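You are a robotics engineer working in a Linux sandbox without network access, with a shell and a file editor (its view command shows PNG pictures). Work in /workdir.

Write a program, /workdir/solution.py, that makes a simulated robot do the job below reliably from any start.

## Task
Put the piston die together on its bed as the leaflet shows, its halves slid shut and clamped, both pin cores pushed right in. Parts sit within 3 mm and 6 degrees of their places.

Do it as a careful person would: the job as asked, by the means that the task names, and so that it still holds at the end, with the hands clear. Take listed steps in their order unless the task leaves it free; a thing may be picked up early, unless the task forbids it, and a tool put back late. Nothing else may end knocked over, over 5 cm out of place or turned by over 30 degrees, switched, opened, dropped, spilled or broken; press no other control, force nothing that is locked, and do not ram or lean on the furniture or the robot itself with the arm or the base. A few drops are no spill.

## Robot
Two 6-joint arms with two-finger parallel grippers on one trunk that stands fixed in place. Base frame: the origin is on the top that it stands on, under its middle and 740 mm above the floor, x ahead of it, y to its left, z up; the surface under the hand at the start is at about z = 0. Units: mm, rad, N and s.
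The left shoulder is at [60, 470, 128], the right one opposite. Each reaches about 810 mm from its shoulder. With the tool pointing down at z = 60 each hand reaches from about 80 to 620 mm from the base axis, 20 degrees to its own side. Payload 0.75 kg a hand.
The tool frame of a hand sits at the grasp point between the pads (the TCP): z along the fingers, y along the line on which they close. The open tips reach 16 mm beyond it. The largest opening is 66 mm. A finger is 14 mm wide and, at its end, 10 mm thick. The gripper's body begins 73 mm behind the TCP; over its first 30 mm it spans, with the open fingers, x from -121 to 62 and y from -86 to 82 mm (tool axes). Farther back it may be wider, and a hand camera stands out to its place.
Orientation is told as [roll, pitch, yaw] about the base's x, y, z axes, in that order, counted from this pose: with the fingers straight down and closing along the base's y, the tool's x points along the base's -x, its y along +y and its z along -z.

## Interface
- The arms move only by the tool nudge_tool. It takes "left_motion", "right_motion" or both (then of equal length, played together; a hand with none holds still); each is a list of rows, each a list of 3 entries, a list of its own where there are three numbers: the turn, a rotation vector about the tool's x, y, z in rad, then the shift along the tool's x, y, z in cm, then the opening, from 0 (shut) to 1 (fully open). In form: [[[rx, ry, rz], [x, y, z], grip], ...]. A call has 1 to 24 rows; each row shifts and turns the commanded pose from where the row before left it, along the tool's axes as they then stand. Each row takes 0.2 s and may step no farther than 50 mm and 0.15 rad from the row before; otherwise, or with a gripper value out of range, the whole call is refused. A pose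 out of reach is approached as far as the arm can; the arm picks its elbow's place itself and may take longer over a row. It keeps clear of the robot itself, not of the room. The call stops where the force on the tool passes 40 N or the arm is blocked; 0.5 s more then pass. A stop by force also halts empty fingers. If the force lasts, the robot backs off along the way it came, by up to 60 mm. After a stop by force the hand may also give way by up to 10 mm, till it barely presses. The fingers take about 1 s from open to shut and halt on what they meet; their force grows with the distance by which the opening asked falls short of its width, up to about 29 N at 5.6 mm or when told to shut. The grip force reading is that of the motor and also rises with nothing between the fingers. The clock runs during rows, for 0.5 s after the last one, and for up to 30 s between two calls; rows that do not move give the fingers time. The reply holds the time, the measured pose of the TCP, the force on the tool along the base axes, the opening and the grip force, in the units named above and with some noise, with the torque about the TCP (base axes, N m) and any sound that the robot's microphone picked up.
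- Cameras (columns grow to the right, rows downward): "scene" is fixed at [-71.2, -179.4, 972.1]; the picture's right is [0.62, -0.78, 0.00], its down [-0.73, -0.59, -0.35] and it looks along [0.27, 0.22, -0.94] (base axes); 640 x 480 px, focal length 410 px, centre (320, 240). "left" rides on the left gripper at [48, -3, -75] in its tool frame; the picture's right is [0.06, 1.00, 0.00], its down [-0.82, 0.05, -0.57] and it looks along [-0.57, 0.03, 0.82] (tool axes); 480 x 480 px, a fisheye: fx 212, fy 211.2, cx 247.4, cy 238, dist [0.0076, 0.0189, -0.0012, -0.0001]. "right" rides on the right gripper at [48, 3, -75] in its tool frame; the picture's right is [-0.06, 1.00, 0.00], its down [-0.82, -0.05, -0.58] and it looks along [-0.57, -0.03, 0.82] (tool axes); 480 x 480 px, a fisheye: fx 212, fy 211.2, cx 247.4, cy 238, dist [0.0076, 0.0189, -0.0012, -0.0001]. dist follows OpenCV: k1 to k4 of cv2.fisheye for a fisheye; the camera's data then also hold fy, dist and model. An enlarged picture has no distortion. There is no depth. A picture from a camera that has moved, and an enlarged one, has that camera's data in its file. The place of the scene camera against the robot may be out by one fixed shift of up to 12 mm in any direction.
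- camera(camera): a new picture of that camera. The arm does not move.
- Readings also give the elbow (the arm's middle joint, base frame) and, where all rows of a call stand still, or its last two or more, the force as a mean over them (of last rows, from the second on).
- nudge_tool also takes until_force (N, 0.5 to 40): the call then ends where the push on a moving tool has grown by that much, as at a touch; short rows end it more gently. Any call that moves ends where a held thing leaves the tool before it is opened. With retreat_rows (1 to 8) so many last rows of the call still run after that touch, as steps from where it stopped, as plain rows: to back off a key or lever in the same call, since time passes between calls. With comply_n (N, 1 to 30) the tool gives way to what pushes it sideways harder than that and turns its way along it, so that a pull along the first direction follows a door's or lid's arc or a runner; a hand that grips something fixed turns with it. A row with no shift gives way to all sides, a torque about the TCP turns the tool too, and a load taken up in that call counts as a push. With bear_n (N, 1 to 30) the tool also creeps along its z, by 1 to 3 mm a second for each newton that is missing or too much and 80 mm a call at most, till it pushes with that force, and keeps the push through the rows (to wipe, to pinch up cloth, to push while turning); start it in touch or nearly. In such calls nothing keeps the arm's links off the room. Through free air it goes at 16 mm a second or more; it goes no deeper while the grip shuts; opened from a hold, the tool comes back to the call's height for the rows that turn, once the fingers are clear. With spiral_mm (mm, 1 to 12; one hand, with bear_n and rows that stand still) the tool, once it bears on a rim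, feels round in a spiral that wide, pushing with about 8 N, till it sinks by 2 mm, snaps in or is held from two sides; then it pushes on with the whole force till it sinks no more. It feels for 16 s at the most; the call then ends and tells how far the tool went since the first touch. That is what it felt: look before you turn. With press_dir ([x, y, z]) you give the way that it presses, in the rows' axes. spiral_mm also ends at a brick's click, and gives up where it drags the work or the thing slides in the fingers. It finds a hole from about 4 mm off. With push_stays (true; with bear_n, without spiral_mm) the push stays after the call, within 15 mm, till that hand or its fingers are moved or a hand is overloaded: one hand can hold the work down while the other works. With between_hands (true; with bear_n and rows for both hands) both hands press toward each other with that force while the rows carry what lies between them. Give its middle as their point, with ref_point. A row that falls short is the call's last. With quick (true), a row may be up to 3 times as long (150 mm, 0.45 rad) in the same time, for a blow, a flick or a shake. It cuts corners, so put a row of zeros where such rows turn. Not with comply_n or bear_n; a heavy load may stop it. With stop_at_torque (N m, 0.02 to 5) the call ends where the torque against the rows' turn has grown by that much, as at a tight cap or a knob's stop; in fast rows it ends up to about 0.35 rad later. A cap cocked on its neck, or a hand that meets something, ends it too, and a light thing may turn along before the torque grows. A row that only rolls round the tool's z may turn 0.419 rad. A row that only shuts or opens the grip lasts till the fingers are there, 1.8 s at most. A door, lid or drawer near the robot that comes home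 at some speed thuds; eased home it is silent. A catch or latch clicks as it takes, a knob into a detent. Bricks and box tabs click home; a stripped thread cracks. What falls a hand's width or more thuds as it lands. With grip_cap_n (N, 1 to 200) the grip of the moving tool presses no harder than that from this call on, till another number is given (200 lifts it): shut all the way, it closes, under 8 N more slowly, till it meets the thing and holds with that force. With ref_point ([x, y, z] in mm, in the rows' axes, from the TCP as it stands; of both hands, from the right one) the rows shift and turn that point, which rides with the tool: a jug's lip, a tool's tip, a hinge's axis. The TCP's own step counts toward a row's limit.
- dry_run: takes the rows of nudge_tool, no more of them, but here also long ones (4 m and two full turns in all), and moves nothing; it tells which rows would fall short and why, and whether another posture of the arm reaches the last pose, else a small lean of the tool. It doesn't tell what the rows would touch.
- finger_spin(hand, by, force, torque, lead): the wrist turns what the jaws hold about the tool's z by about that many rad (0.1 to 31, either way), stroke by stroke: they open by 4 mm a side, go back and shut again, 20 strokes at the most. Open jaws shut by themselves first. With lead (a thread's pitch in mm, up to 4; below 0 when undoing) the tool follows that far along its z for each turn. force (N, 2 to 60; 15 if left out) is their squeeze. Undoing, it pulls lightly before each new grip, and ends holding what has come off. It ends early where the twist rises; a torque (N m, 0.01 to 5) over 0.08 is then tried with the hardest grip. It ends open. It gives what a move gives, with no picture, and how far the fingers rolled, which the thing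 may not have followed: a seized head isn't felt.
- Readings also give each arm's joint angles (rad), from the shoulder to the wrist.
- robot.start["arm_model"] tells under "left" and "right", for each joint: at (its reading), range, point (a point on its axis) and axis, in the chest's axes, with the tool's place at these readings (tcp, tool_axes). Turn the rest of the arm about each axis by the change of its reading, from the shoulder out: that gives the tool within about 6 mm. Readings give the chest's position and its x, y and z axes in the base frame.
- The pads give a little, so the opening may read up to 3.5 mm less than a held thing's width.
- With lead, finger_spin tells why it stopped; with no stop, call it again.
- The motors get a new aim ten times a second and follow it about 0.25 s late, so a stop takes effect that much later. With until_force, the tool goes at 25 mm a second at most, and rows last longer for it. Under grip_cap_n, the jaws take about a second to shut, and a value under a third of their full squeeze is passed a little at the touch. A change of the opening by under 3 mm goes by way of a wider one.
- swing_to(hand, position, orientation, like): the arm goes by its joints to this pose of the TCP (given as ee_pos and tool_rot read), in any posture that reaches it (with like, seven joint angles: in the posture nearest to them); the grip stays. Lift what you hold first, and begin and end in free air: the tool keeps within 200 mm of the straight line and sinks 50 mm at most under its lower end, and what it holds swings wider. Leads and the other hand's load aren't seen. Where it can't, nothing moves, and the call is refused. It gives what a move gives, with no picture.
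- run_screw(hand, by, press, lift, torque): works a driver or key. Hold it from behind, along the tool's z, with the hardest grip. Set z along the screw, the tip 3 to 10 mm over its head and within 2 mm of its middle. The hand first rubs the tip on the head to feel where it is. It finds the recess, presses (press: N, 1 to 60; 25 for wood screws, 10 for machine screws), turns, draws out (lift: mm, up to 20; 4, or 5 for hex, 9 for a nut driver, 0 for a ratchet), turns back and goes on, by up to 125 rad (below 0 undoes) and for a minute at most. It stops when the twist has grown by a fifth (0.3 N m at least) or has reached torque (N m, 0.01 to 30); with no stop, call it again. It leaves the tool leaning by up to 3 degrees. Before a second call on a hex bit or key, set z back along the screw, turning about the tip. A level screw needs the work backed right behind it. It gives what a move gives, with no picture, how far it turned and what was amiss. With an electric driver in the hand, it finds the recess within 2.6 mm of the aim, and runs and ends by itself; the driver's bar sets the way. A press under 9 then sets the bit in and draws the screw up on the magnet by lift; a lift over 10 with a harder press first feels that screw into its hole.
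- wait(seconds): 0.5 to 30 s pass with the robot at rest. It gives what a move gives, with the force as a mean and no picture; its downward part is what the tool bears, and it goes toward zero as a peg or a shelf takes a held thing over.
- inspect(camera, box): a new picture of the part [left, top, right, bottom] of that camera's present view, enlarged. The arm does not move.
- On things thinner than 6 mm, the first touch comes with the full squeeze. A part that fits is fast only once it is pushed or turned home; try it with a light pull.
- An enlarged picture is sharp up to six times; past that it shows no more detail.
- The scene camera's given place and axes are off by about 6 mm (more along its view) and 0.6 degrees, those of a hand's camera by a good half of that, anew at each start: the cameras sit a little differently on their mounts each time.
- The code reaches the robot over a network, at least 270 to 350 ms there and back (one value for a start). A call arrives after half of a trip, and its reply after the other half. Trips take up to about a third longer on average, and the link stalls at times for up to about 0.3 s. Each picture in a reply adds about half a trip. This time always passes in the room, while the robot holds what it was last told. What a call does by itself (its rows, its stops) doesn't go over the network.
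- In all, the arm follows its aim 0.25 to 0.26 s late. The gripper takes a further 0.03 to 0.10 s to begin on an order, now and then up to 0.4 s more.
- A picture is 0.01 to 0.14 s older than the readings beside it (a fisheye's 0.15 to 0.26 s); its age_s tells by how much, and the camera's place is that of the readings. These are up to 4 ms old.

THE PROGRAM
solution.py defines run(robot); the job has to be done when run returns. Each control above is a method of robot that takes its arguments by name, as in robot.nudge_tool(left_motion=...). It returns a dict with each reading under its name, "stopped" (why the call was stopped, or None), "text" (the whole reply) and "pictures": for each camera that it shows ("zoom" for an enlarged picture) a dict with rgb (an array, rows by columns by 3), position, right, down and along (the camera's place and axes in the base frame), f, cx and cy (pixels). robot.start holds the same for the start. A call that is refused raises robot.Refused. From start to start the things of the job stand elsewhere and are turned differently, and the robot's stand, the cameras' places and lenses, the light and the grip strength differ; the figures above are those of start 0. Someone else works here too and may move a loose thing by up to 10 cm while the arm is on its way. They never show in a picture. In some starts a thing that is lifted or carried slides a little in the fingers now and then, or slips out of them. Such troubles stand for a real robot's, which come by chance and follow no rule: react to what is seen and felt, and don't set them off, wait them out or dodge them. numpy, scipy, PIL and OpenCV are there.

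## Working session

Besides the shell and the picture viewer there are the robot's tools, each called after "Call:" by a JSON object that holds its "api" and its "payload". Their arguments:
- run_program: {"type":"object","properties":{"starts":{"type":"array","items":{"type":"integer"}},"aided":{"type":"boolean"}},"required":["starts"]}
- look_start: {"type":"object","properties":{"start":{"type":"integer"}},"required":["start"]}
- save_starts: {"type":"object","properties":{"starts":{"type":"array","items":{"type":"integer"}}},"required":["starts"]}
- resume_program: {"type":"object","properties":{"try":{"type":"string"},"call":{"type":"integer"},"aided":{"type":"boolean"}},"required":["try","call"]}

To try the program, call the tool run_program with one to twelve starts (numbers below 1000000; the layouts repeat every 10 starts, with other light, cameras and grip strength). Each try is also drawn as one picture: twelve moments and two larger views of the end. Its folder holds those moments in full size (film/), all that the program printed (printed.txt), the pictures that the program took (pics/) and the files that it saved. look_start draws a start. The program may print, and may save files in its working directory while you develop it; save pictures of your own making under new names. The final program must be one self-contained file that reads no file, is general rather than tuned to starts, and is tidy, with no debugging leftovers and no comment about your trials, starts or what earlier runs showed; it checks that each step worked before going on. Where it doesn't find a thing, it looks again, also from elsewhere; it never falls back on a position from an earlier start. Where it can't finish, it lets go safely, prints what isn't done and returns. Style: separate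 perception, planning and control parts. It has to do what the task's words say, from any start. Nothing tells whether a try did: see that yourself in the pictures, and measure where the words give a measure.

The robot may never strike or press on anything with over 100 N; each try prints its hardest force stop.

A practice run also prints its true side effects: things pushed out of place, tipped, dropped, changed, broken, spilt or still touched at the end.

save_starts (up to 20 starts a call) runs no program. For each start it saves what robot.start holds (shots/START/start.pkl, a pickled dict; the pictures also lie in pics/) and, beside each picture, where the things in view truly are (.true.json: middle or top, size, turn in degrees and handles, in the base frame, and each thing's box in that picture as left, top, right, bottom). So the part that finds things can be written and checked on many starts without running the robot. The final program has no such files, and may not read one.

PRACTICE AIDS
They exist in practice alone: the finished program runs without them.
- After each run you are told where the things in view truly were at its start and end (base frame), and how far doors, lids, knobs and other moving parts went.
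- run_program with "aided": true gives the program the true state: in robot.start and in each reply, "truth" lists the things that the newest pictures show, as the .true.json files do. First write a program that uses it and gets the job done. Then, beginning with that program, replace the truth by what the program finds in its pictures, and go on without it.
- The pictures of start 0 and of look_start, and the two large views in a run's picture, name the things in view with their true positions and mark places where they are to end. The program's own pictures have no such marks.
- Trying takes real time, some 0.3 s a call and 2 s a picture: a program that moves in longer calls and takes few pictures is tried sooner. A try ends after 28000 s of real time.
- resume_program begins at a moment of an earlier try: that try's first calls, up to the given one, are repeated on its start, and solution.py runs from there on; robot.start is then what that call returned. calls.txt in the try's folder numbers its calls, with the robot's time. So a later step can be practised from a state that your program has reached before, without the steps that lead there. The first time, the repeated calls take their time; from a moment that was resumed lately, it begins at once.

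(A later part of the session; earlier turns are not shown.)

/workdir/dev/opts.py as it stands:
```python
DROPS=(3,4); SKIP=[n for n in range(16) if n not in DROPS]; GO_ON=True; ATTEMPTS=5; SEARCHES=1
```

```bash
cd /workdir; cat src/45_plan.py
```

```text
# =============================================================================================
# Planning: grasps and routes
# =============================================================================================

ALL_ROUND = range(0, 360, 15)
ALONG_X, ALONG_Y = (90, 270), (0, 180)
LEANS, ANY_LEAN = (0, 10, -10, 20, -20, 32, -32, 41, -41, 49, -49), range(0, 360, 10)


def grips(point, width, spins, leans, axes=np.eye(3)):
    """(pose of the tool, width) for fingertips that close on a point of a part, at some turns
    about its z and some leans about the line of closing."""
    turns = [axes @ about_z(spin) @ POINTING_DOWN @ about_y(lean) for spin in spins for lean in leans]
    return [(Pose(point - R @ PAD, R), width) for R in turns]


def slanting_grips(point, width, leans):
    """Grips across a part's x with the fingers pointing toward its y, or away for leans below 0."""
    return grips(point, width, [90], [-lean for lean in leans]) + grips(point, width, [270], leans)


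def end_grips(name):
    mesh = KINDS[name].mesh
    return grips(mesh.centre, mesh.high[2] - mesh.low[2], ALONG_Y, ANY_LEAN, about_x(90))


def half_grips(side):
    return (grips((-6, side * 30.5, 42), 11.5, [0], LEANS[:5])
            + grips((-1, side * 30.5, 42), 11.5, [180], LEANS[:5]))


def righting_grips(side):
    """Grips on a half's front block, from the joint's side, and on its boss."""
    return (slanting_grips((30.7, side * 6, 7), 18.5, side * np.r_[41, 49, 57, 64, 72, 90:181:15])
            + slanting_grips((0, side * 42, 20.3), 22.8, side * np.r_[-49, -57, -90]))


# The grips with which a part can be fitted.
GRIPS = {
    "side core": grips((0, 11.8, 21), 10.9, ALONG_Y, LEANS[:7]) + slanting_grips((0, 10.5, 18), 35.0, (41, 49)),
    "wedge core": grips((0, 0, 15), 38.2, ALONG_X, LEANS),
    "left half": half_grips(1),
    "right half": half_grips(-1),
    "clamp": grips((0, 0, 26.5), 15.8, ALONG_X, LEANS) + grips((0, 0, 24), 30.0, ALONG_Y, LEANS),
    "pin core": grips((0, 0, 12), 21.2, ALONG_Y, [90 + lean for lean in LEANS]),
    "dowel": grips((0, 0, 20.5), 9.9, ALL_ROUND, LEANS),
    "ring insert": grips((0, 0, 7), 51.8, ALL_ROUND, LEANS[:5]),
    "foam filter": grips((0, 0, 13.5), 24.0, ALL_ROUND, LEANS),
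    "crown die": grips((0, 0, 16), 37.7, ALL_ROUND, LEANS[:7]),
    "pouring cup": grips((0, 0, 35), 41.5, ALL_ROUND, LEANS),
    "feeder sleeve": grips((0, 0, 23), 26.1, ALL_ROUND, LEANS),
}

# More grips, with which a part that has fallen can be moved into the open or turned over.
SPARE_GRIPS = {
    "side core": end_grips("side core"),
    "wedge core": end_grips("wedge core") + grips((0, 0, 15), 38.2, ALONG_X, ANY_LEAN),
    "left half": righting_grips(1),
    "right half": righting_grips(-1),
    "clamp": grips((0, 0, 26.5), 15.8, ALONG_X, ANY_LEAN) + grips((0, 0, 24), 30.0, ALONG_Y, ANY_LEAN),
    "pin core": end_grips("pin core") + grips((0, 0, 12), 21.2, ALONG_Y, ANY_LEAN),
    "dowel": end_grips("dowel") + grips((0, 0, 15), 9.9, ALONG_Y, ANY_LEAN),
    "foam filter": grips((0, 0, 8.5), 24.0, ALONG_Y, ANY_LEAN),
    "pouring cup": grips((0, 0, 35), 41.5, ALL_ROUND[::3], ANY_LEAN),
    "feeder sleeve": grips((0, 0, 18), 26.1, ALONG_Y, ANY_LEAN),
}

# How far apart the fingertips stand to press on the rim of a hollow part.
RIMS = {"ring insert": 46, "crown die": 31, "pouring cup": 38, "feeder sleeve": 20}

# The squeeze for parts that may not bear the full one (N).
GENTLY = {"foam filter": 20}

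HULLS = [Mesh(finger_faces(-6.0, FINGERTIPS[2])), KNUCKLE]
# The fingers' rail, the bracket and the camera on either side of it, and the wrist.
BODY_HULLS = [Mesh(prism(rectangle(*sides), back, front, BLACK)) for *sides, back, front in (
    (-38, 32, -86, 86, -103, -71), (-121, -38, -28, 28, -142, -93), (32, 63, -15, 15, -96, -68),
    (-50, 50, -50, 50, -260, -103))]


def robot_points():
    """Points on the trunk's pole and on the arms' bases, in the base frame."""
    pole = [at_height(circle(radius, -0.17 * max(z - 40, 0)), z)
            for z in range(0, 420, 8) for radius in [52 if z < 40 else 36 if z < 100 else 22]]
    bases = [at_height(circle(radius, 60, y, 72), z) for y in (-470, 470)
             for z in range(0, 200, 8) for radius in ((105, 95, 85, 75) if z < 24 else (62,))]
    return np.concatenate(pole + bases)


ROBOT_POINTS = robot_points()


class Obstacles:
    """Points on all that the gripper must keep clear of."""

    def __init__(self, bench, base, *but):
        self.low = np.vstack([np.zeros(3)] + [thing.pose(thing.kind.points) for thing in bench.known(*but)])
        self.card = bench.leaflet(KINDS["leaflet"].points) if bench.leaflet else np.zeros((0, 3))
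        self.robot, self.nearby, self.bed = base(ROBOT_POINTS), {}, bench.bed.pose

    def _near(self, tool):
        """The things' points round the fingers, and a thinner cloud of those under the gripper's body."""
        key = tuple(np.round(tool.t[:2] / 20))
        if key not in self.nearby:
            away = np.linalg.norm(self.low[:, :2] - 20 * np.array(key), axis=1)
            self.nearby[key] = np.r_[self.low[away < 65], self.low[(away >= 65) & (away < 240)][::7]]
        return self.nearby[key]

    @staticmethod
    def _distance(points, tool, opening, least):
        local = tool.inverse(points)
        beside = np.c_[local[:, 0], np.abs(local[:, 1]) - opening / 2, local[:, 2]]
        for hulls, cloud in ((HULLS, beside), (BODY_HULLS, local)):
            for hull in hulls:
                near = cloud[((cloud > hull.low - abs(least)) & (cloud < hull.high + abs(least))).all(1)]
                if len(near):
                    least = min(least, (near @ hull.normals.T - hull.offsets).max(1).min())
        return least

    def room(self, tool, opening):
        """How far the gripper is from the things and the table, and, less a margin, from the rest."""
        lowest = min(tool(hull.points + [0, side * opening / 2, 0])[:, 2].min()
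                     for hull in HULLS[:1] + BODY_HULLS for side in (-1, 1))
        return min(self._distance(self._near(tool), tool, opening, 10), 3 * lowest, self.headroom(tool, opening))

    def headroom(self, tool, opening):
        """Room from the tall things; the robot has the last word on how near it may come to itself."""
        card, robot = (self._distance(points[np.abs(points[:, :2] - tool.t[:2]).max(1) < 260], tool, opening, 30)
                       for points in (self.card, self.robot))
        return (min(card, max(robot, robot / 10)) - 4) / 2

    def height_near(self, *places):
        """The height of the tallest thing near the line through the places."""
        tops = [HALF_HEIGHT]
        for start, end in zip(places, places[1:]):
            along = np.clip((self.low[:, :2] - start[:2]) @ unit(end[:2] - start[:2]),
                            0, np.linalg.norm(end[:2] - start[:2]))
            off = self.low[:, :2] - start[:2] - along[:, None] * unit(end[:2] - start[:2])
            tops.append(self.low[np.linalg.norm(off, axis=1) < 100, 2].max(initial=0))
        return max(tops)

    def leave_free(self, points):
        """Whether a thing with these points can be put down from above."""
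        low, high = points.min(0), points.max(0)
        near = self.low[((self.low > low + [-8, -8, 2]) & (self.low < high + [8, 8, 100])).all(1)]
        return not len(near) or cdist(near[:, :2], points[:, :2]).min() > 8

    def free_spots(self, radius):
        """Spots on the bed and on the table to put a thing down on, the roomiest and nearest first."""
        points, ranked, chosen = np.r_[self.low, self.card, self.robot][::3], [], []
        for spot in [self.bed([-13, y, BED_TOP]) for y in (-62, 62)] + [
                np.array([x, y, 0.0]) for x in range(60, 400, 25) for y in range(-400, 401, 25)]:
            room = np.linalg.norm((points[points[:, 2] > spot[2] + 2] - spot)[:, :2], axis=1).min()
            if room > radius + 8:
                ranked.append((min(room, 80) + 3 * spot[2] - np.linalg.norm(spot - self.bed.t) / 8, spot))
        for _, spot in sorted(ranked, key=lambda one: -one[0]):
            if all(np.linalg.norm(spot - other) > 45 for other in chosen):
                chosen.append(spot)
        return chosen


def line(start, end, step=35.0):
    """Poses along a straight move, one for each row."""
    change = end.minus(start)
    count = math.ceil(max(np.linalg.norm(change[:3]) / step, np.linalg.norm(change[3:]) / 0.12,
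                          1e-6))
    return [start.toward(end, k / count) for k in range(1, count + 1)]


def posture_for(calibration, pose):
    """The joint angles for a pose with the elbow up and the forearm unrolled."""
    linkage = calibration.linkage
    reach = (pose.t - 200 * pose.R[:, 2] - linkage.points[1])[:2]
    home = (linkage.points[4] - linkage.points[1])[:2]
    waist = linkage.home[0] + linkage.axes[0, 2] * math.radians(wrap(math.degrees(
        math.atan2(reach[1], reach[0]) - math.atan2(home[1], home[0]))))
    guess = np.array([waist, 0.0, 1.6, 0.0, 1.5, 0.0])
    tool, jacobian = linkage.forward(guess)
    twist = tool.R.T @ pose.R
    guess[5] = math.radians(Pose(R=twist).yaw) * np.sign(jacobian[3:, 5] @ tool.R[:, 2])
    angles = calibration.angles_for(pose, guess)
    angles[5] = wrap(angles[5], 2 * math.pi)
    return angles


def strain(calibration, pose):
    """How near a pose takes the arm to the ends of its joints: 0 if far, infinite if beyond."""
    angles = posture_for(calibration, pose)
    margins = np.min([angles - calibration.linkage.range[:, 0], calibration.linkage.range[:, 1] - angles], 0)
    margins[2] = min(margins[2], 0.6 * angles[2] - 0.1)
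    missed = np.linalg.norm(calibration.tool(angles).t - pose.t) > 1
    return math.inf if missed or margins.min() < 0.08 else 12 * np.maximum(0.35 - margins, 0).sum()


def sweep(calibration, start, end):
    """Poses along the straight line from start to end, turning each joint the way that it can."""
    first, last = posture_for(calibration, start), posture_for(calibration, end)
    change = end.minus(start)
    count = 1 + math.ceil(max(np.linalg.norm(change[:3]) / 38, np.linalg.norm(change[3:]) / 0.125,
                              abs(last[5] - first[5]) / 0.14))
    shares = np.r_[(np.arange(count) + 0.5) / count, 1]
    turns = [calibration.tool(first + share * (last - first)).R for share in shares[:-1]] + [end.R]
    return [Pose(start.t + share * change[:3], R) for share, R in zip(shares, turns)]


def routes(calibration, obstacles, start, end, hanging):
    """Ways from start to end: up, over the things and round the tall obstacles, and down.
    Those with room to spare come first."""
    middle = np.array([220.0, np.clip((start.t[1] + end.t[1]) / 2, -220, 220), 0.0])
    out = np.array([220.0, np.clip(start.t[1], -260, 260), 0.0])
    back = np.array([220.0, np.clip(end.t[1], -260, 260), 0.0])
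    cramped = []
    for stops in ([], [Pose(middle, start.R)], [Pose(middle, end.R)], [Pose(out, start.R), Pose(back, end.R)],
                  [Pose(middle, start.R), Pose(middle, end.R)]):
        corners = [start] + stops + [end]
        height = obstacles.height_near(*(corner.t for corner in corners)) + hanging + 25
        corners = [corner.shifted(UP * max(0.0, height - corner.t[2])) for corner in corners]
        over = [pose for here, there in zip(corners, corners[1:]) for pose in sweep(calibration, here, there)]
        room = min(obstacles.headroom(pose, FULL_GAP) for pose in over)
        poses = line(start, corners[0], 25) + over + line(corners[-1], end, 20)
        if room > min(8, *(obstacles.headroom(corners[k], FULL_GAP) - 1 for k in (0, -1))):
            yield poses
        else:
            cramped.append((room, poses))
    yield from (poses for _, poses in sorted(cramped, key=lambda one: -one[0]))


def vantages(calibration, obstacles, point, height, side):
    """Poses of the tool from which its camera looks down on a point of the table."""
    for share in (0.0, 0.4):
        x, y = point[:2] + share * ([220, 150 * side] - point[:2])
        poses = [Pose([x, y, height], about_z(side * yaw) @ POINTING_DOWN) for yaw in (-20, -80, 40, -140)]
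        yield from [pose for pose in poses
                    if strain(calibration, pose) < 3 and obstacles.headroom(pose, FULL_GAP) > 4][:2]


class Grasp:
    """A way to move a part: the pose that it is taken to have, the tool's pose on it, the openings in
    which the fingers come and go, and the turn about its z that the part is to end with."""

    def __init__(self, source, pose, width):
        self.source, self.pose, self.width, self.release = source, pose, width, min(width + 7, FULL_GAP)
        self.cost = self.opening = self.spin = None
        self.refused = False


def readings_of(kind, pose):
    """The poses that a thing may be taken to have. A round one that lies is rolled so that its y
    is level, and may be taken by either end if they are alike."""
    if kind.repeats or not 45 < pose.tilt < 135:
        return [pose]
    across = unit(np.cross(UP, pose.R[:, 2]))
    pose = Pose(pose.t, np.c_[np.cross(across, pose.R[:, 2]), across, pose.R[:, 2]])
    return [pose] + [pose @ Pose(2 * kind.mesh.centre, ON_ITS_HEAD)] * (kind.name in REVERSIBLE)


def leaning(tool):
    return 180 - tool.tilt


class GraspPlanner:
    """Finds ways for one hand to take a thing through some places at its seat. A way costs more
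    for each lean, strained joint and narrow gap, and more than EASY if the gripper would touch."""

    STEEPEST, EASY = 52, 30

    def __init__(self, calibration, obstacles, thing, places):
        self.calibration, self.obstacles, self.thing, self.places = calibration, obstacles, thing, places
        self.costs = {}

    def spots(self):
        return self.obstacles.free_spots(min(self.thing.kind.mesh.radius, 40))

    def _cost(self, tool, opening, rises=(0, 10, 25)):
        if leaning(tool) > self.STEEPEST:
            return math.inf
        key = (*np.round(tool.t, 1), *np.round(tool.R, 2).flat, opening)
        if key not in self.costs:
            cost = leaning(tool) / 8 + max(strain(self.calibration, tool.shifted(UP * rise)) for rise in (0, 65))
            if math.isfinite(cost):
                room = min(self.obstacles.room(tool.shifted(UP * rise), opening) for rise in rises)
                cost += 16 / (min(room, 10) + 1) if room > 0.3 else self.EASY - 8 * room
            self.costs[key] = cost
        return self.costs[key]

    def _holds(self, pose, spare=False):
        """The grasps from above on the thing at this pose, with the fingertips kept off its floor."""
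        kind, grasps = self.thing.kind, []
        floor = pose(kind.mesh.points)[:, 2].min()
        known = GRIPS[kind.name] + SPARE_GRIPS.get(kind.name, []) * spare
        for source, (grip, width) in itertools.product(readings_of(kind, pose), known):
            tool = source @ grip
            if leaning(tool) < self.STEEPEST and abs(tool.R[2, 1]) < (0.6 if kind.repeats else 0.2):
                lack = np.clip(floor + 1.8 - tool(HULLS[0].points)[:, 2].min(), 0, 4)
                grasps.append(Grasp(source, source.inverse @ tool.shifted(UP * lack), width))
        return grasps

    def _rated(self, grasp, limit, seated=True):
        """The grasp, with its cost at the seat and then that of taking hold."""
        tool, repeats, grasp.cost = grasp.source @ grasp.pose, self.thing.kind.repeats, 0.0
        if seated:
            grasp.cost, grasp.spin = min(
                (max(self._cost(place @ placed(yaw=spin) @ grasp.pose, grasp.release) for place in self.places), spin)
                for spin in (range(0, 360, 360 // repeats) if repeats else ALL_ROUND))
        if grasp.cost < limit:
            cost, grasp.opening = min((self._cost(tool, opening, (0, 8, 20, 40)) + extra, opening) for opening, extra
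                                      in ((min(grasp.width + 14, FULL_GAP), 0), (grasp.release, 2)))
            grasp.cost += cost + 10 * sum(np.linalg.norm(tool.minus(tried) / np.repeat([40, 0.4], 3)) < 1
                                          for tried in self.thing.tried)
        return grasp

    def grasps(self, pose, limit):
        """Yields the grasps from a pose to the seat, the best first; those that lean more are rated
        only if need be."""
        ranks, rated = {}, []
        for grasp in self._holds(pose):
            ranks.setdefault(round(leaning(grasp.source @ grasp.pose) / 10), []).append(grasp)
        for rank in sorted(ranks):
            rated = sorted(rated + [self._rated(grasp, limit) for grasp in ranks[rank]], key=lambda one: one.cost)
            while rated and rated[0].cost < min(12 + 3 * rank, limit):
                yield rated.pop(0)
        yield from (grasp for grasp in rated if grasp.cost < limit)

    def _lay_downs(self, source, limit):
        """Yields (grasp, pose, the pose that it then rests in) to lay the thing down in the open."""
        kind = self.thing.kind
        grasps = [self._rated(grasp, limit, False) for grasp in self._holds(source, True)]
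        grasps = sorted((grasp for grasp in grasps if grasp.cost < limit), key=lambda one: one.cost)
        spots = [spot for spot in self.spots if np.linalg.norm(spot - source(kind.mesh.centre)) > 45]
        for spot, way_up in itertools.product(spots[:10], [(R, R) for R in kind.rests] + ROLLS.get(kind.name, [])):
            usable = [grasp for grasp in grasps if leaning(Pose(R=way_up[0]) @ grasp.pose) < self.STEEPEST]
            for yaw in range(0, 360 * bool(usable), 30):
                pose, at_rest = (kind.resting(about_z(yaw) @ R, spot) for R in way_up)
                if self.obstacles.leave_free(pose(kind.points[::5])):
                    fitting = (grasp for grasp in [grasp for grasp in usable if not grasp.refused][:5]
                               if self._cost(pose @ grasp.pose, grasp.release) < 16)
                    yield from ((grasp, pose, at_rest) for grasp in itertools.islice(fitting, 1))

    def detours(self, source, planners, limit):
        """Yields (grasp, pose) to lay the thing down where one of the planners can take it on to its seat.
        Beyond the easy ways, a pose that needs further detours will do too, the more upright the better."""
        longer = []
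        for grasp, pose, at_rest in self._lay_downs(source, limit):
            if any(any(planner.grasps(at_rest, self.EASY - 4)) for planner in planners):
                yield grasp, pose
            elif limit > self.EASY:
                longer.append((grasp, pose, at_rest))
        longer.sort(key=lambda way: way[0].cost + way[2].tilt / 5)
        proven = (way for way in longer[:40]
                  if any(any(planner.detours(way[2], planners, self.EASY)) for planner in planners))
        yield from (way[:2] for way in itertools.chain(proven, longer) if not way[0].refused)
```

```bash
cd /workdir; cat src/20_models.py src/25_kin.py
```

```text
# =============================================================================================
# Models: the shapes of the die's parts, of their racks and of the gripper (mm)
# =============================================================================================

TABLE, DARK, STEEL, BRASS, IRON, CREAM, RUST, RED, BLUE, PINK, CLAY, WHITE, BLACK = range(13)

BED_TOP, DISC_TOP, HALF_HEIGHT = 21.7, 26.7, 47.8
LYING = about_x(-90)


def bolts(xs, ys, low, high):
    return [face for x in xs for y in ys
            for face in turned([(5.0, low), (5.0, high)], STEEL, count=12, x=x, y=y)]


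def sockets(apart, top, bottom):
    sizes = (13.05, 5.15), (9.9, 4.35, 0, apart), (9.9, 4.35, 0, -apart)
    return [[(oblong(*size), top), (oblong(*size), bottom)] for size in sizes]


def bed_faces():
    """The origin lies on the table under the die's axis; the halves slide along y."""
    return (prism(rectangle(-115, 90, -98.05, 98.05), 0, 10, DARK)
            + prism(rectangle(-90, 64.05, -98.05, 98.05), 10, BED_TOP, DARK)
            + prism(rectangle(-77.45, -69.65, -96.1, 96.1), BED_TOP, 29.85, BRASS)
            + prism(rectangle(44, 51.55, -96.1, 96.1), BED_TOP, 29.85, BRASS)
            + prism(circle(23.5, count=28), BED_TOP, DISC_TOP, STEEL,
                    sockets(12.75, DISC_TOP, BED_TOP + 0.5))
            + bolts((-104.1, 79.3), (-87.3, 87.3), 10, 11))


def rack_faces(plate, bolt, block=None, holes=()):
    faces = prism(oblong(*plate), 0, 2.2, DARK) + bolts((-bolt[0], bolt[0]), (-bolt[1], bolt[1]), 2.2, 3.9)
    return faces + (prism(oblong(*block[:2]), 2.2, block[2], DARK, holes) if block else [])


def band(radius, y0, y1, count=4):
    """The outline of a disc's slice between two chords."""
    a0, a1 = np.degrees(np.arcsin([y0 / radius, y1 / radius]))
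    return np.r_[arc(radius, a0, a1, count), arc(radius, 180 - a1, 180 - a0, count)]


def tenon(half_x, half_y, y=0.0):
    shaft = oblong(half_x, half_y, 0, y)
    return solid([(oblong(half_x - 1.6, half_y - 1.6, 0, y), -15), (shaft, -12.3), (shaft, 0)], STEEL)


def side_core_faces():
    """The origin lies on the die's axis, level with the shoulder above the tenon."""
    body, top = band(19, 6.25, 17.3, 5), band(16.6, 6.25, 15.5, 5)
    return solid([(body, 0), (body, 27.6), (top, 31.3)], CREAM) + tenon(9.4, 3.9, 12.75)


def wedge_faces():
    body, top = band(19.1, -5.9, 5.9, 3), band(16.75, -5.9, 5.9, 3)
    return solid([(body, 0), (body, 27.8), (top, 31.2)], RUST) + tenon(12.6, 4.7)


def half_faces():
    """The left half. The origin lies at its foot on the die's axis, with y out of the joint."""
    def outline(bore, sprue):
        return np.r_[[[40, 0], [40, 36.05], [-12, 36.05], [-30.15, 16.9], [-66.2, 16.9], [-66.2, 0]],
                     arc(sprue, 180, 0, 9, -50), arc(bore, 180, 0, 13)]

    dowel_hole = [(circle(5.35, 29, 26, 14), z) for z in (HALF_HEIGHT, 39.0)]
    faces = prism(outline(24.1, 4.9), 0, 38.2, IRON) + solid(
        [(outline(26.65, 12.4), 38.2), (outline(26.65, 12.4), HALF_HEIGHT - 0.8),
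         (outline(26.7, 13.7), HALF_HEIGHT)], IRON, [dowel_hole])
    for x0, x1 in ((-88.2, -66.2), (40, 62.2)):
        tab, top = rectangle(x0, x1, 0, 8), rectangle(x0, x1, 0, 6)
        faces += solid([(tab, 26.2), (tab, 44), (top, 45.95)], IRON)
    boss = turned([(11.4, 36.1), (11.4, 44)], IRON, [(8, 44), (8, 37)], 20)
    return faces + moved(boss, Pose([0, 0, 20.3], LYING))


def clamp_faces():
    faces = prism(oblong(7.95, 14.9), 18.8, 32.9, RED)
    foot, leg = rectangle(-7.95, 7.95, 10.6, 14.9), rectangle(-7.95, 7.95, 8.4, 14.9)
    for yaw in (0, 180):
        faces += moved(solid([(foot, 0), (leg, 3.8), (leg, 18.8)], RED), placed(yaw=yaw))
    return faces


def pin_faces():
    """The origin lies where the shank leaves the head, with z toward the head."""
    return (turned([(4.6, -25.8), (5.7, -24.7), (5.7, 0)], STEEL, count=20)
            + turned([(10.8, 0.3), (10.8, 17), (10, 17.8)], BRASS))


def crown_faces():
    outline = np.r_[arc(31.05, 92, 268, 15), arc(10.3, -92, 0, 6, 29, -26), arc(10.3, 0, 92, 6, 29, 26)]
    holes = [[(circle(6.0, 29, y, 14), z) for z in (9.6, 0)] for y in (-26, 26)]
    return prism(outline, 0, 9.6, BLUE, holes) + turned(
        [(18.9, 9.6), (18.9, 23.7)], BLUE,
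        [(14.4, 23.7), (13.7, 22.4), (13.7, 9.8), (8.4, 9.8), (8.4, 9.65)], 28)


def finger_faces(heel=-1.0, length=16.0):
    """In the tool's axes, with y counted from half of the opening."""
    root = np.array([[-24.8, 6.63], [20.3, 6.63], [19.9, 31.8], [-19.9, 31.8]])
    return solid([(root, length - 61), (rectangle(heel, 9.0, -0.3, 0.6), length)], BLACK)


def leaflet_faces():
    """The origin lies at the middle of the card's foot; it leans away along x."""
    return moved(prism(rectangle(0, 2, -210, 210), 0, 304, CREAM), Pose(R=about_y(28)))


FINGER = Mesh(finger_faces())
KNUCKLE = Mesh(prism(rectangle(-28, 27, 7, 50), -85, -42, BLACK))
PALM = Mesh(prism(rectangle(-121, 8, -86, 86), -103, -71, BLACK))
FINGERTIPS = np.array([3.5, 0.0, 17.7])
PAD = FINGERTIPS - [0.0, 0.0, 2.5]
FULL_GAP = 66.0

SHAPES = {
    "leaflet": leaflet_faces(),
    "bed": bed_faces(),
    "core rack": rack_faces((32.1, 75.25), (24.1, 67.3), (17.85, 75.25, 19.5), sockets(52.1, 19.5, 11)),
    "pin rack": rack_faces((26.3, 32.4), (19.1, 25.1)),
    "dowel rack": rack_faces((52.4, 18.4), (44.2, 10.15), (37.1, 13.2, 13.4)),
    "side core": side_core_faces(),
    "wedge core": wedge_faces(),
    "left half": half_faces(),
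    "right half": moved(half_faces(), MIRROR),
    "clamp": clamp_faces(),
    "pin core": pin_faces(),
    "dowel": turned([(3.8, 0), (4.95, 1.2), (4.95, 28.3), (3.9, 29.6)], STEEL, count=20),
    "ring insert": turned([(25.9, 0), (25.9, 9.9)], BLACK, [(21.3, 9.9), (21.3, 0)], 32),
    "foam filter": turned([(11.8, 0), (11.8, 16.7)], PINK),
    "crown die": crown_faces(),
    "pouring cup": turned([(16.1, 0), (16.1, 18), (20.7, 32), (21.2, 39.8)], CLAY,
                          [(17.95, 39.8), (12, 2)], 28),
    "feeder sleeve": turned([(13.05, 0), (13.05, 35.4)], WHITE, [(8, 35.4), (8, 0)], 28),
}

# What each rack holds, and where.
SEATS = {
    "core rack": [("side core", placed(0, 39.35, 19.7)), ("side core", placed(0, -39.35, 19.7, 180)),
                  ("wedge core", placed(0, 0, 19.7))],
    "pin rack": [("pin core", Pose([0, 4, 14.8], LYING))],
    "dowel rack": [("dowel", placed(-24, 0, 3.8)), ("dowel", placed(24, 0, 3.8))],
}

# Each material's lightness, redness and yellowness against the table's, and how much they vary.
COLOURS = {
    TABLE: ((-0.08, 0.0, 0.0), (0.3, 0.05, 0.07)),
    DARK: ((-0.6, -0.10, -0.32), (0.5, 0.05, 0.07)),
    STEEL: ((0.05, -0.11, -0.28), (0.5, 0.06, 0.08)),
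    BRASS: ((-0.1, 0.05, 0.32), (0.6, 0.12, 0.18)),
    IRON: ((-0.6, -0.05, -0.20), (0.6, 0.05, 0.08)),
    CREAM: ((0.15, -0.07, -0.18), (0.45, 0.08, 0.06)),
    RUST: ((-0.4, 0.34, 0.03), (0.5, 0.09, 0.09)),
    RED: ((-0.45, 0.67, -0.15), (0.6, 0.22, 0.14)),
    BLUE: ((-0.6, -0.18, -0.45), (0.7, 0.06, 0.07)),
    PINK: ((0.0, 0.19, -0.22), (0.5, 0.07, 0.08)),
    CLAY: ((-0.65, 0.22, 0.15), (0.7, 0.10, 0.11)),
    WHITE: ((0.15, -0.09, -0.22), (0.4, 0.06, 0.07)),
    BLACK: ((-0.8, -0.06, -0.22), (0.35, 0.05, 0.10)),
}

# How many times a thing repeats itself in a turn about its z (0: it is round).
REPEATS = {"wedge core": 2, "clamp": 2, "dowel rack": 2, "core rack": 2, "pin core": 0, "dowel": 0,
           "ring insert": 0, "foam filter": 0, "pouring cup": 0, "feeder sleeve": 0}

# The other ways up in which a part may lie, and the parts with like ends.
ON_ITS_SIDE, ON_ITS_HEAD = about_y(90), about_x(180)
HALF_TOPPLED = [LYING @ about_x(-17.5) @ about_z(-19.5), LYING, ON_ITS_HEAD, LYING.T]
TOPPLED = {"side core": [LYING, LYING.T], "wedge core": [LYING], "clamp": [ON_ITS_SIDE, LYING, ON_ITS_HEAD],
           "left half": HALF_TOPPLED, "right half": [MIRROR.R @ R @ MIRROR.R for R in HALF_TOPPLED],
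           "pin core": [ON_ITS_SIDE, ON_ITS_HEAD], "dowel": [ON_ITS_SIDE], "foam filter": [ON_ITS_SIDE],
           "pouring cup": [about_y(81.8), ON_ITS_HEAD], "feeder sleeve": [ON_ITS_SIDE]}
REVERSIBLE = ("dowel", "foam filter", "feeder sleeve")

# How a part may be let go of on an edge, and the way up that it then comes to rest.
ROLLS = {"side core": [(LYING.T @ about_z(edge), LYING.T @ about_z(180)) for edge in (-96, 96)],
         "left half": [(about_x(tilt), np.eye(3)) for tilt in (-18, 18)],
         "right half": [(about_x(tilt), np.eye(3)) for tilt in (18, -18)]}


class Kind:
    """A sort of thing: its mesh, and points all over it as it looks when it is sought."""

    def __init__(self, name):
        self.name, self.mesh, self.repeats = name, Mesh(SHAPES[name]), REPEATS.get(name, 1)
        self.spacing = max(1.6, self.mesh.radius / 38)
        self.points, self.materials = self.mesh.surface(self.spacing)
        held = [face for part, seat in SEATS.get(name, []) for face in moved(SHAPES[part], seat)]
        self.whole = Mesh(SHAPES[name] + held) if held else self.mesh
        self.looks = self.whole.surface(self.spacing) if held else (self.points, self.materials)
        self.rests = [np.eye(3)] * (name != "pin core") + TOPPLED.get(name, [])

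    def resting(self, R, spot):
        """The pose of the thing, turned by R, with its middle over a spot of some floor."""
        return Pose(spot - np.r_[(R @ self.whole.centre)[:2], (self.whole.points @ R[2]).min()], R)


KINDS = {name: Kind(name) for name in SHAPES}
# =============================================================================================
# Models: the arms
# =============================================================================================

POINTING_DOWN = np.diag([-1.0, 1.0, -1.0])


def read_tool(readings, hand):
    turned_by = Rotation.from_euler("xyz", readings[hand + "_tool_rot"]).as_matrix()
    return Pose(readings[hand + "_ee_pos"], turned_by @ POINTING_DOWN)


def read_camera(data):
    return Pose(data["position"], square(np.array([data["right"], data["down"], data["along"]]).T))


class Linkage:
    """An arm's six moving joints, in the base frame."""

    def __init__(self, start, hand):
        model = start["arm_model"][hand]
        chest = Pose(start["chest position"], square(np.array(start["chest axes"]).T))
        self.moving = [i for i, (low, high) in enumerate(model["range"]) if high > low]
        self.home, self.range, points, axes = (
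            np.array(model[key], float)[self.moving] for key in ("at", "range", "point", "axis"))
        self.points, self.axes = chest(points), unit(axes @ chest.R.T)
        self.tool = chest @ Pose(model["tcp"], square(np.array(model["tool_axes"]).T))

    def forward(self, angles):
        """The tool's pose, and the step it makes for a turn of each joint."""
        R, t, points, axes = np.eye(3), np.zeros(3), [], []
        for point, axis, own in zip(self.points, self.axes,
                                    turn(self.axes * (angles - self.home)[:, None])):
            points.append(R @ point + t)
            axes.append(R @ axis)
            R, t = R @ own, R @ (point - own @ point) + t
        tool = Pose(t, R) @ self.tool
        return tool, np.c_[np.cross(axes, tool.t - points), axes].T

    def inverse(self, pose, near):
        """The joint angles next to `near` that give the pose, or come nearest to it."""
        angles, weights = np.array(near, float), np.r_[1, 1, 1, 200, 200, 200]
        for _ in range(40):
            tool, jacobian = self.forward(angles)
            miss, jacobian = pose.minus(tool) * weights, jacobian * weights[:, None]
            if np.abs(miss).max() < 0.005:
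                break
            step = np.linalg.solve(jacobian.T @ jacobian + 4 * np.eye(6), jacobian.T @ miss)
            angles += step * min(1.0, 0.4 / np.abs(step).max())
        return angles


class Calibration:
    """Where an arm's tool and camera truly are for its readings. A Kalman filter follows the
    offsets of the joints, of the tool and of the base, and a rest that passes as the arm moves."""

    PASSING = np.r_[[0.7] * 3, [0.005] * 3]

    def __init__(self, start, hand):
        self.linkage = Linkage(start, hand)
        self.mount = read_tool(start, hand).inverse @ read_camera(start["pictures"][hand])
        self.fingers, self.anchored = Pose(), False
        self.state = np.zeros(24)
        self.covariance = np.diag(np.r_[0.02, 0.02, 0.02, 0.05, 0.05, 0.06, [4.0] * 3, [0.02] * 3,
                                        8.0, 8.0, 3.0, [0.005] * 3, self.PASSING] ** 2)

    def _flange(self, angles):
        joints, tool, base, passing = self.state.reshape(4, 6)
        bare, jacobian = self.linkage.forward(angles + joints)
        return (Pose().stepped(base) @ bare @ Pose().stepped(tool)).stepped(passing), jacobian

    def tool(self, angles):
        return self._flange(angles)[0] @ self.fingers

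    def angles_for(self, pose, near):
        joints, tool, base, passing = self.state.reshape(4, 6)
        bare = (Pose().stepped(base).inverse @ (pose @ self.fingers.inverse).stepped(-passing)
                @ Pose().stepped(tool).inverse)
        return self.linkage.inverse(bare, near + joints) - joints

    @property
    def base(self):
        return Pose().stepped(self.state[12:18])

    @property
    def camera_in_tool(self):
        return self.fingers.inverse @ self.mount

    def _camera(self, angles):
        flange, jacobian = self._flange(angles)
        camera = flange @ self.mount
        slopes = np.c_[jacobian, np.kron(np.eye(2), flange.R), lever(flange.t), np.eye(6)]
        return camera, lever(camera.t - flange.t) @ slopes

    def camera(self, angles):
        pose, slopes = self._camera(angles)
        placement = Placement(pose)
        placement.information = np.linalg.inv(slopes @ self.covariance @ slopes.T)
        return placement

    def learn(self, angles, camera):
        """Takes in a camera's placement that was fitted from this filter's own forecast."""
        _, slopes = self._camera(angles)
        forecast = slopes @ self.covariance @ slopes.T
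        gain = self.covariance @ slopes.T @ np.linalg.inv(forecast)
        for _ in range(3):
            self.state += gain @ camera.pose.minus(self._camera(angles)[0])
        self.covariance += gain @ (camera.covariance - forecast) @ gain.T

    def loosen_base(self, angles):
        """Allows for the bench's frame being taken from a first sight of the bed."""
        if not self.anchored:
            self.covariance[12:18, 12:18] += np.diag([10.0, 10.0, 0.0, 0.0, 0.0, 0.04]) ** 2
        self.anchored = True
        return self.camera(angles).information

    def travel(self, distance):
        kept = np.r_[np.ones(18), np.full(6, 0.85 * math.exp(-distance / 150))]
        drift = np.r_[np.full(6, 0.001 * distance / 300), np.zeros(12)]
        self.state *= kept
        self.covariance = (self.covariance * np.outer(kept, kept)
                           + np.diag(np.r_[drift ** 2, (1 - kept[18:] ** 2) * self.PASSING ** 2]))
```

```bash
cd /workdir; cat dev/log.py dev/trace.py; cat tmp/q.sh
```

```text
import pickle as _pickle
class Log:
    def __init__(s,robot): s.robot=robot; s.items=[('start',{},robot.start)]; s.start=robot.start; s.Refused=robot.Refused; s.tag=''; s.wall={}
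    def __getattr__(s,name):
        def f(**k):
            import time; t=time.time(); r=getattr(s.robot,name)(**k); s.wall[name]=round(s.wall.get(name,0)+time.time()-t,1); r['tag']=s.tag; s.items.append((name,k,r))
            x=r.get('text','')
            if name!='dry_run' and (r.get('stopped') or 'out of reach' in x or 'would meet' in x or r.get('sound')): print(f'  [{len(s.items)-1}] !!',r.get('stopped'),r.get('sound'),' | '.join(l for l in x.split('\n') if ':' not in l[:24] or 'reach' in l or 'meet' in l)[:300])
            return r
        return f
    def now(s): return [r['t'] for _,_,r in s.items if 't' in r][-1]
    def save(s):
        pics={}; items=[]
        for i,(n,k,r) in enumerate(s.items):
            r=dict(r)
            if r.get('pictures'):
                pics[i]={c:cv2.imencode('.png',p['rgb'])[1] for c,p in r['pictures'].items()}; r['pictures']={c:{**p,'rgb':None} for c,p in r['pictures'].items()}
            items.append((n,k,r))
        _pickle.dump(items,open('log.pkl','wb')); keys=list(pics)
        for j in range(0,len(keys),60): _pickle.dump({i:pics[i] for i in keys[j:j+60]},open(f'logpics{j//60}.pkl','wb'))
np.set_printoptions(precision=2,suppress=True,linewidth=170)


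# ---- development tail: trace, checkpoints, overlays
import os as _os, time as _time, traceback as _tb
np.set_printoptions(precision=2,suppress=True,linewidth=170)
RESUME=None; STOP=99; OVERLAYS=False; SKIP=(); GO_ON=False; DROPS=()
if _os.path.exists('/workdir/dev/opts.py'): exec(open('/workdir/dev/opts.py').read())
_G=globals(); _L=None
def _calls(): return _L.base+len(_L.items)-1
def _note(self,*w): print(f'  [{_calls()}]',*[f'{x:.2f}' if isinstance(x,float) else np.array(x) if isinstance(x,tuple) else x for x in w],flush=True)
Hand.note=_note
def _overlay(ps,im):
    hit=((ps.trust>0.1)&(np.abs(ps.misses())<1.5)).any(1) if len(ps) else []
    for u,h in zip(ps.pixels(),hit):
        x,y=np.rint(u).astype(int); im[max(y,0):y+1+(not h),max(x,0):x+1]=(0,255,0) if h else (255,0,255)
_S={}
def _m(p): return (p.t,p.R)
def _dump(eye,view):
    a=eye.arm; tool=view.camera.pose@eye.calibration.camera_in_tool.inverse
    _S[_calls()]=dict(i=len(_L.items)-1,hand=a.hand,cam=_m(view.camera.pose),tool=_m(tool),gap=a.gap,things=[(eye.bench.things.index(t),t.name,_m(t.pose),t.fitted) for t in eye.bench.known()],held=a.held and (a.held.name,_m(tool@a.hold)))
    if not OVERLAYS: return
    im=(255*(view.picture.rgb/255.)**.7).astype(np.uint8); a=eye.arm; cam=Placement(view.camera.pose); tool=cam.pose@eye.calibration.camera_in_tool.inverse
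    b=[Body(t.kind.mesh,Placement(t.pose)) for t in eye.bench.known()]+gripper_bodies(Placement(tool),Pose(),a.gap,True)
    if a.held: b.append(Body(a.held.kind.mesh,Placement(tool@a.hold)))
    if eye.bench.known(): _overlay(fit([(view.picture,cam,b)],(3,),5)[0],im)
    cv2.putText(im,str(_calls()),(4,16),0,.5,(255,255,0),1); cv2.imwrite(f'ov_{_calls():04d}.png',im[...,::-1])
_look=Eye.look; _see=Eye.see_held
def _look2(self,focus=None):
    v=_look(self,focus)
    if v is None: print(f'  [{_calls()}] look failed')
    _dump(self,self.last)
    return v
def _see2(self,view,*a):
    old=self.arm.hold; anchor=self.arm.gripped; _see(self,view,*a); ok=self.arm.hold is not old; d=(self.arm.hold@Pose(old.inverse(PAD))).minus(Pose(PAD,old.R))
    if not ok or np.linalg.norm(d[:3])>.5 or np.linalg.norm(d[3:])>.02: print(f'  [{_calls()}] held',ok,'slip' if anchor is not self.arm.gripped else '',d[:3],np.degrees(d[3:]),self.arm.gap)
    _dump(self,view); return ok
Eye.look=_look2; Eye.see_held=_see2
_judge=judge
def judge(*a,**k):
    r=_judge(*a,**k)
    if len(a)>4: print('    judge',np.array(r))
    return r
import sys as _sys, random as _random
_rng=_random.SystemRandom(); _out=_sys.stdout; _drops={}; _sum=[]
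_travel=Hand.travel
def _travel2(self,pose,opening=None):
    arm=self.arm
    if arm.held and self.leaving and _drops.get(_L.tag):
        _drops[_L.tag]-=1; poses=self.leaving+self.route(self.leaving[-1],pose); self.leaving=[]; k=_rng.randint(5,max(5,len(poses)-5))
        arm.follow(poses[:k]); print(f'  [{_calls()}] DROP',arm.held.name,arm.pose(arm.hold(arm.held.kind.mesh.centre))); arm.follow(poses[k:k+2],opening=FULL_GAP if self.grasp.width>40 else self.grasp.width+20); arm.shut(200); self.follow([arm.pose])
    return _travel(self,pose,opening)
Hand.travel=_travel2
_complete=Job.complete
def _complete2(self,seat):
    n=self.seats.index(seat); t=_L.now()
    if n in SKIP: return True
    print(f'== {n} {seat.label} at call {_calls()} t={t:.0f} wall={_time.time()-_w0:.0f} cpu={_time.process_time():.0f}',flush=True); _L.tag=seat.label; d=n in DROPS; _drops[seat.label]=int(d)
    ok=_complete(self,seat)
    if d or not ok or _L.now()-t>110: _sum.append(f"{n}{'d'*d}:{'ok' if ok else 'FAIL'}{_L.now()-t:.0f}")
    if not ok and GO_ON and n!=13:
        for t in [t for t in self.named(seat.name) if not t.fitted and t.fallen][:1]:
            t.fitted=True; t.name='stray'
            if t.pose is None: self.bench.things.remove(t)
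        return True
    return ok
Job.complete=_complete2
_settle=Job.settle
def _settle2(self,seat):
    if seat.label not in self.occupants: return True
    print(f'== 16 last {seat.label} at call {_calls()} t={_L.now():.0f}',flush=True); return _settle(self,seat)
Job.settle=_settle2
_run=run
def run(robot):
    global _L,_w0
    _L=robot=Log(robot); robot.base=0; _w0=_time.time(); _sys.stdout=open('trace.txt','w'); print('drops',DROPS)
    try: _run(robot)
    except Exception: _tb.print_exc(file=_sys.stdout); _sum.append(_tb.format_exc()[-300:])
    finally:
        print('end',_L.now(),_time.time()-_w0,_L.wall,flush=True); _sys.stdout=_out; print(*_sum); robot.save(); _pickle.dump(_S,open('states.pkl','wb'))
#!/bin/bash
# q.sh run start first last : short trace
awk -v a=$3 -v b=$4 '/^== /{n=$2} n>=a&&n<=b' /workdir/runs/$1_start$2/trace.txt | grep -v '^    judge\| line \| feed \| held \|at grasp\|glimpsed' | uniq -c | sed 's/^ *1 //; s/  */ /g' | cut -c1-130
```

```bash
cd /workdir; ls runs/039_start79; grep -n "out of reach" runs/039_start79/trace.txt | head -5; sed -n 1,5p runs/039_start79/trace.txt | cut -c1-400; wc runs/039_start79/trace.txt
```

```text
calls.txt
film
film.png
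log.pkl
logpics0.pkl
pics
printed.txt
solution.py
states.pkl
trace.txt
36:  [109] !! None None left hand out of reach, approached as far as the arm can: row 1 (row 1: joint 5 at its end (1 is at the shoulder); short by 5.0 mm and 0.087 rad) | left joints allow a turn about the tool's z of: [5.76, -0.175]
38:  [110] !! None None left hand out of reach, approached as far as the arm can: row 1 (row 1: joint 5 at its end (1 is at the shoulder); short by 36.0 mm and 0.0 rad) | left joints allow a turn about the tool's z of: [5.76, -0.175]
39:  [116] !! None None left hand out of reach, approached as far as the arm can: row 1 (row 1: joint 5 at its end (1 is at the shoulder); short by 3.0 mm and 0.035 rad) | left joints allow a turn about the tool's z of: [5.76, -0.175]
40:  [117] !! None None left hand out of reach, approached as far as the arm can: row 1 (row 1: joint 5 at its end (1 is at the shoulder); short by 8.0 mm and 0.017 rad) | left joints allow a turn about the tool's z of: [5.76, -0.175]
42:  [118] !! None None left hand out of reach, approached as far as the arm can: row 1 (row 1: joint 5 at its end (1 is at the shoulder); short by 32.0 mm and 0.0 rad) | left joints allow a turn about the tool's z of: [5.76, -0.175]
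drops (3, 4)
== 3 left half at call 16 t=47 wall=124 cpu=38
  [17] grasp left 2.91 11.50 0.04 0.00 left half
  [22] at grasp [-0.78  0.07 -1.41]
  [24] look failed
  61 1346 6739 runs/039_start79/trace.txt
```

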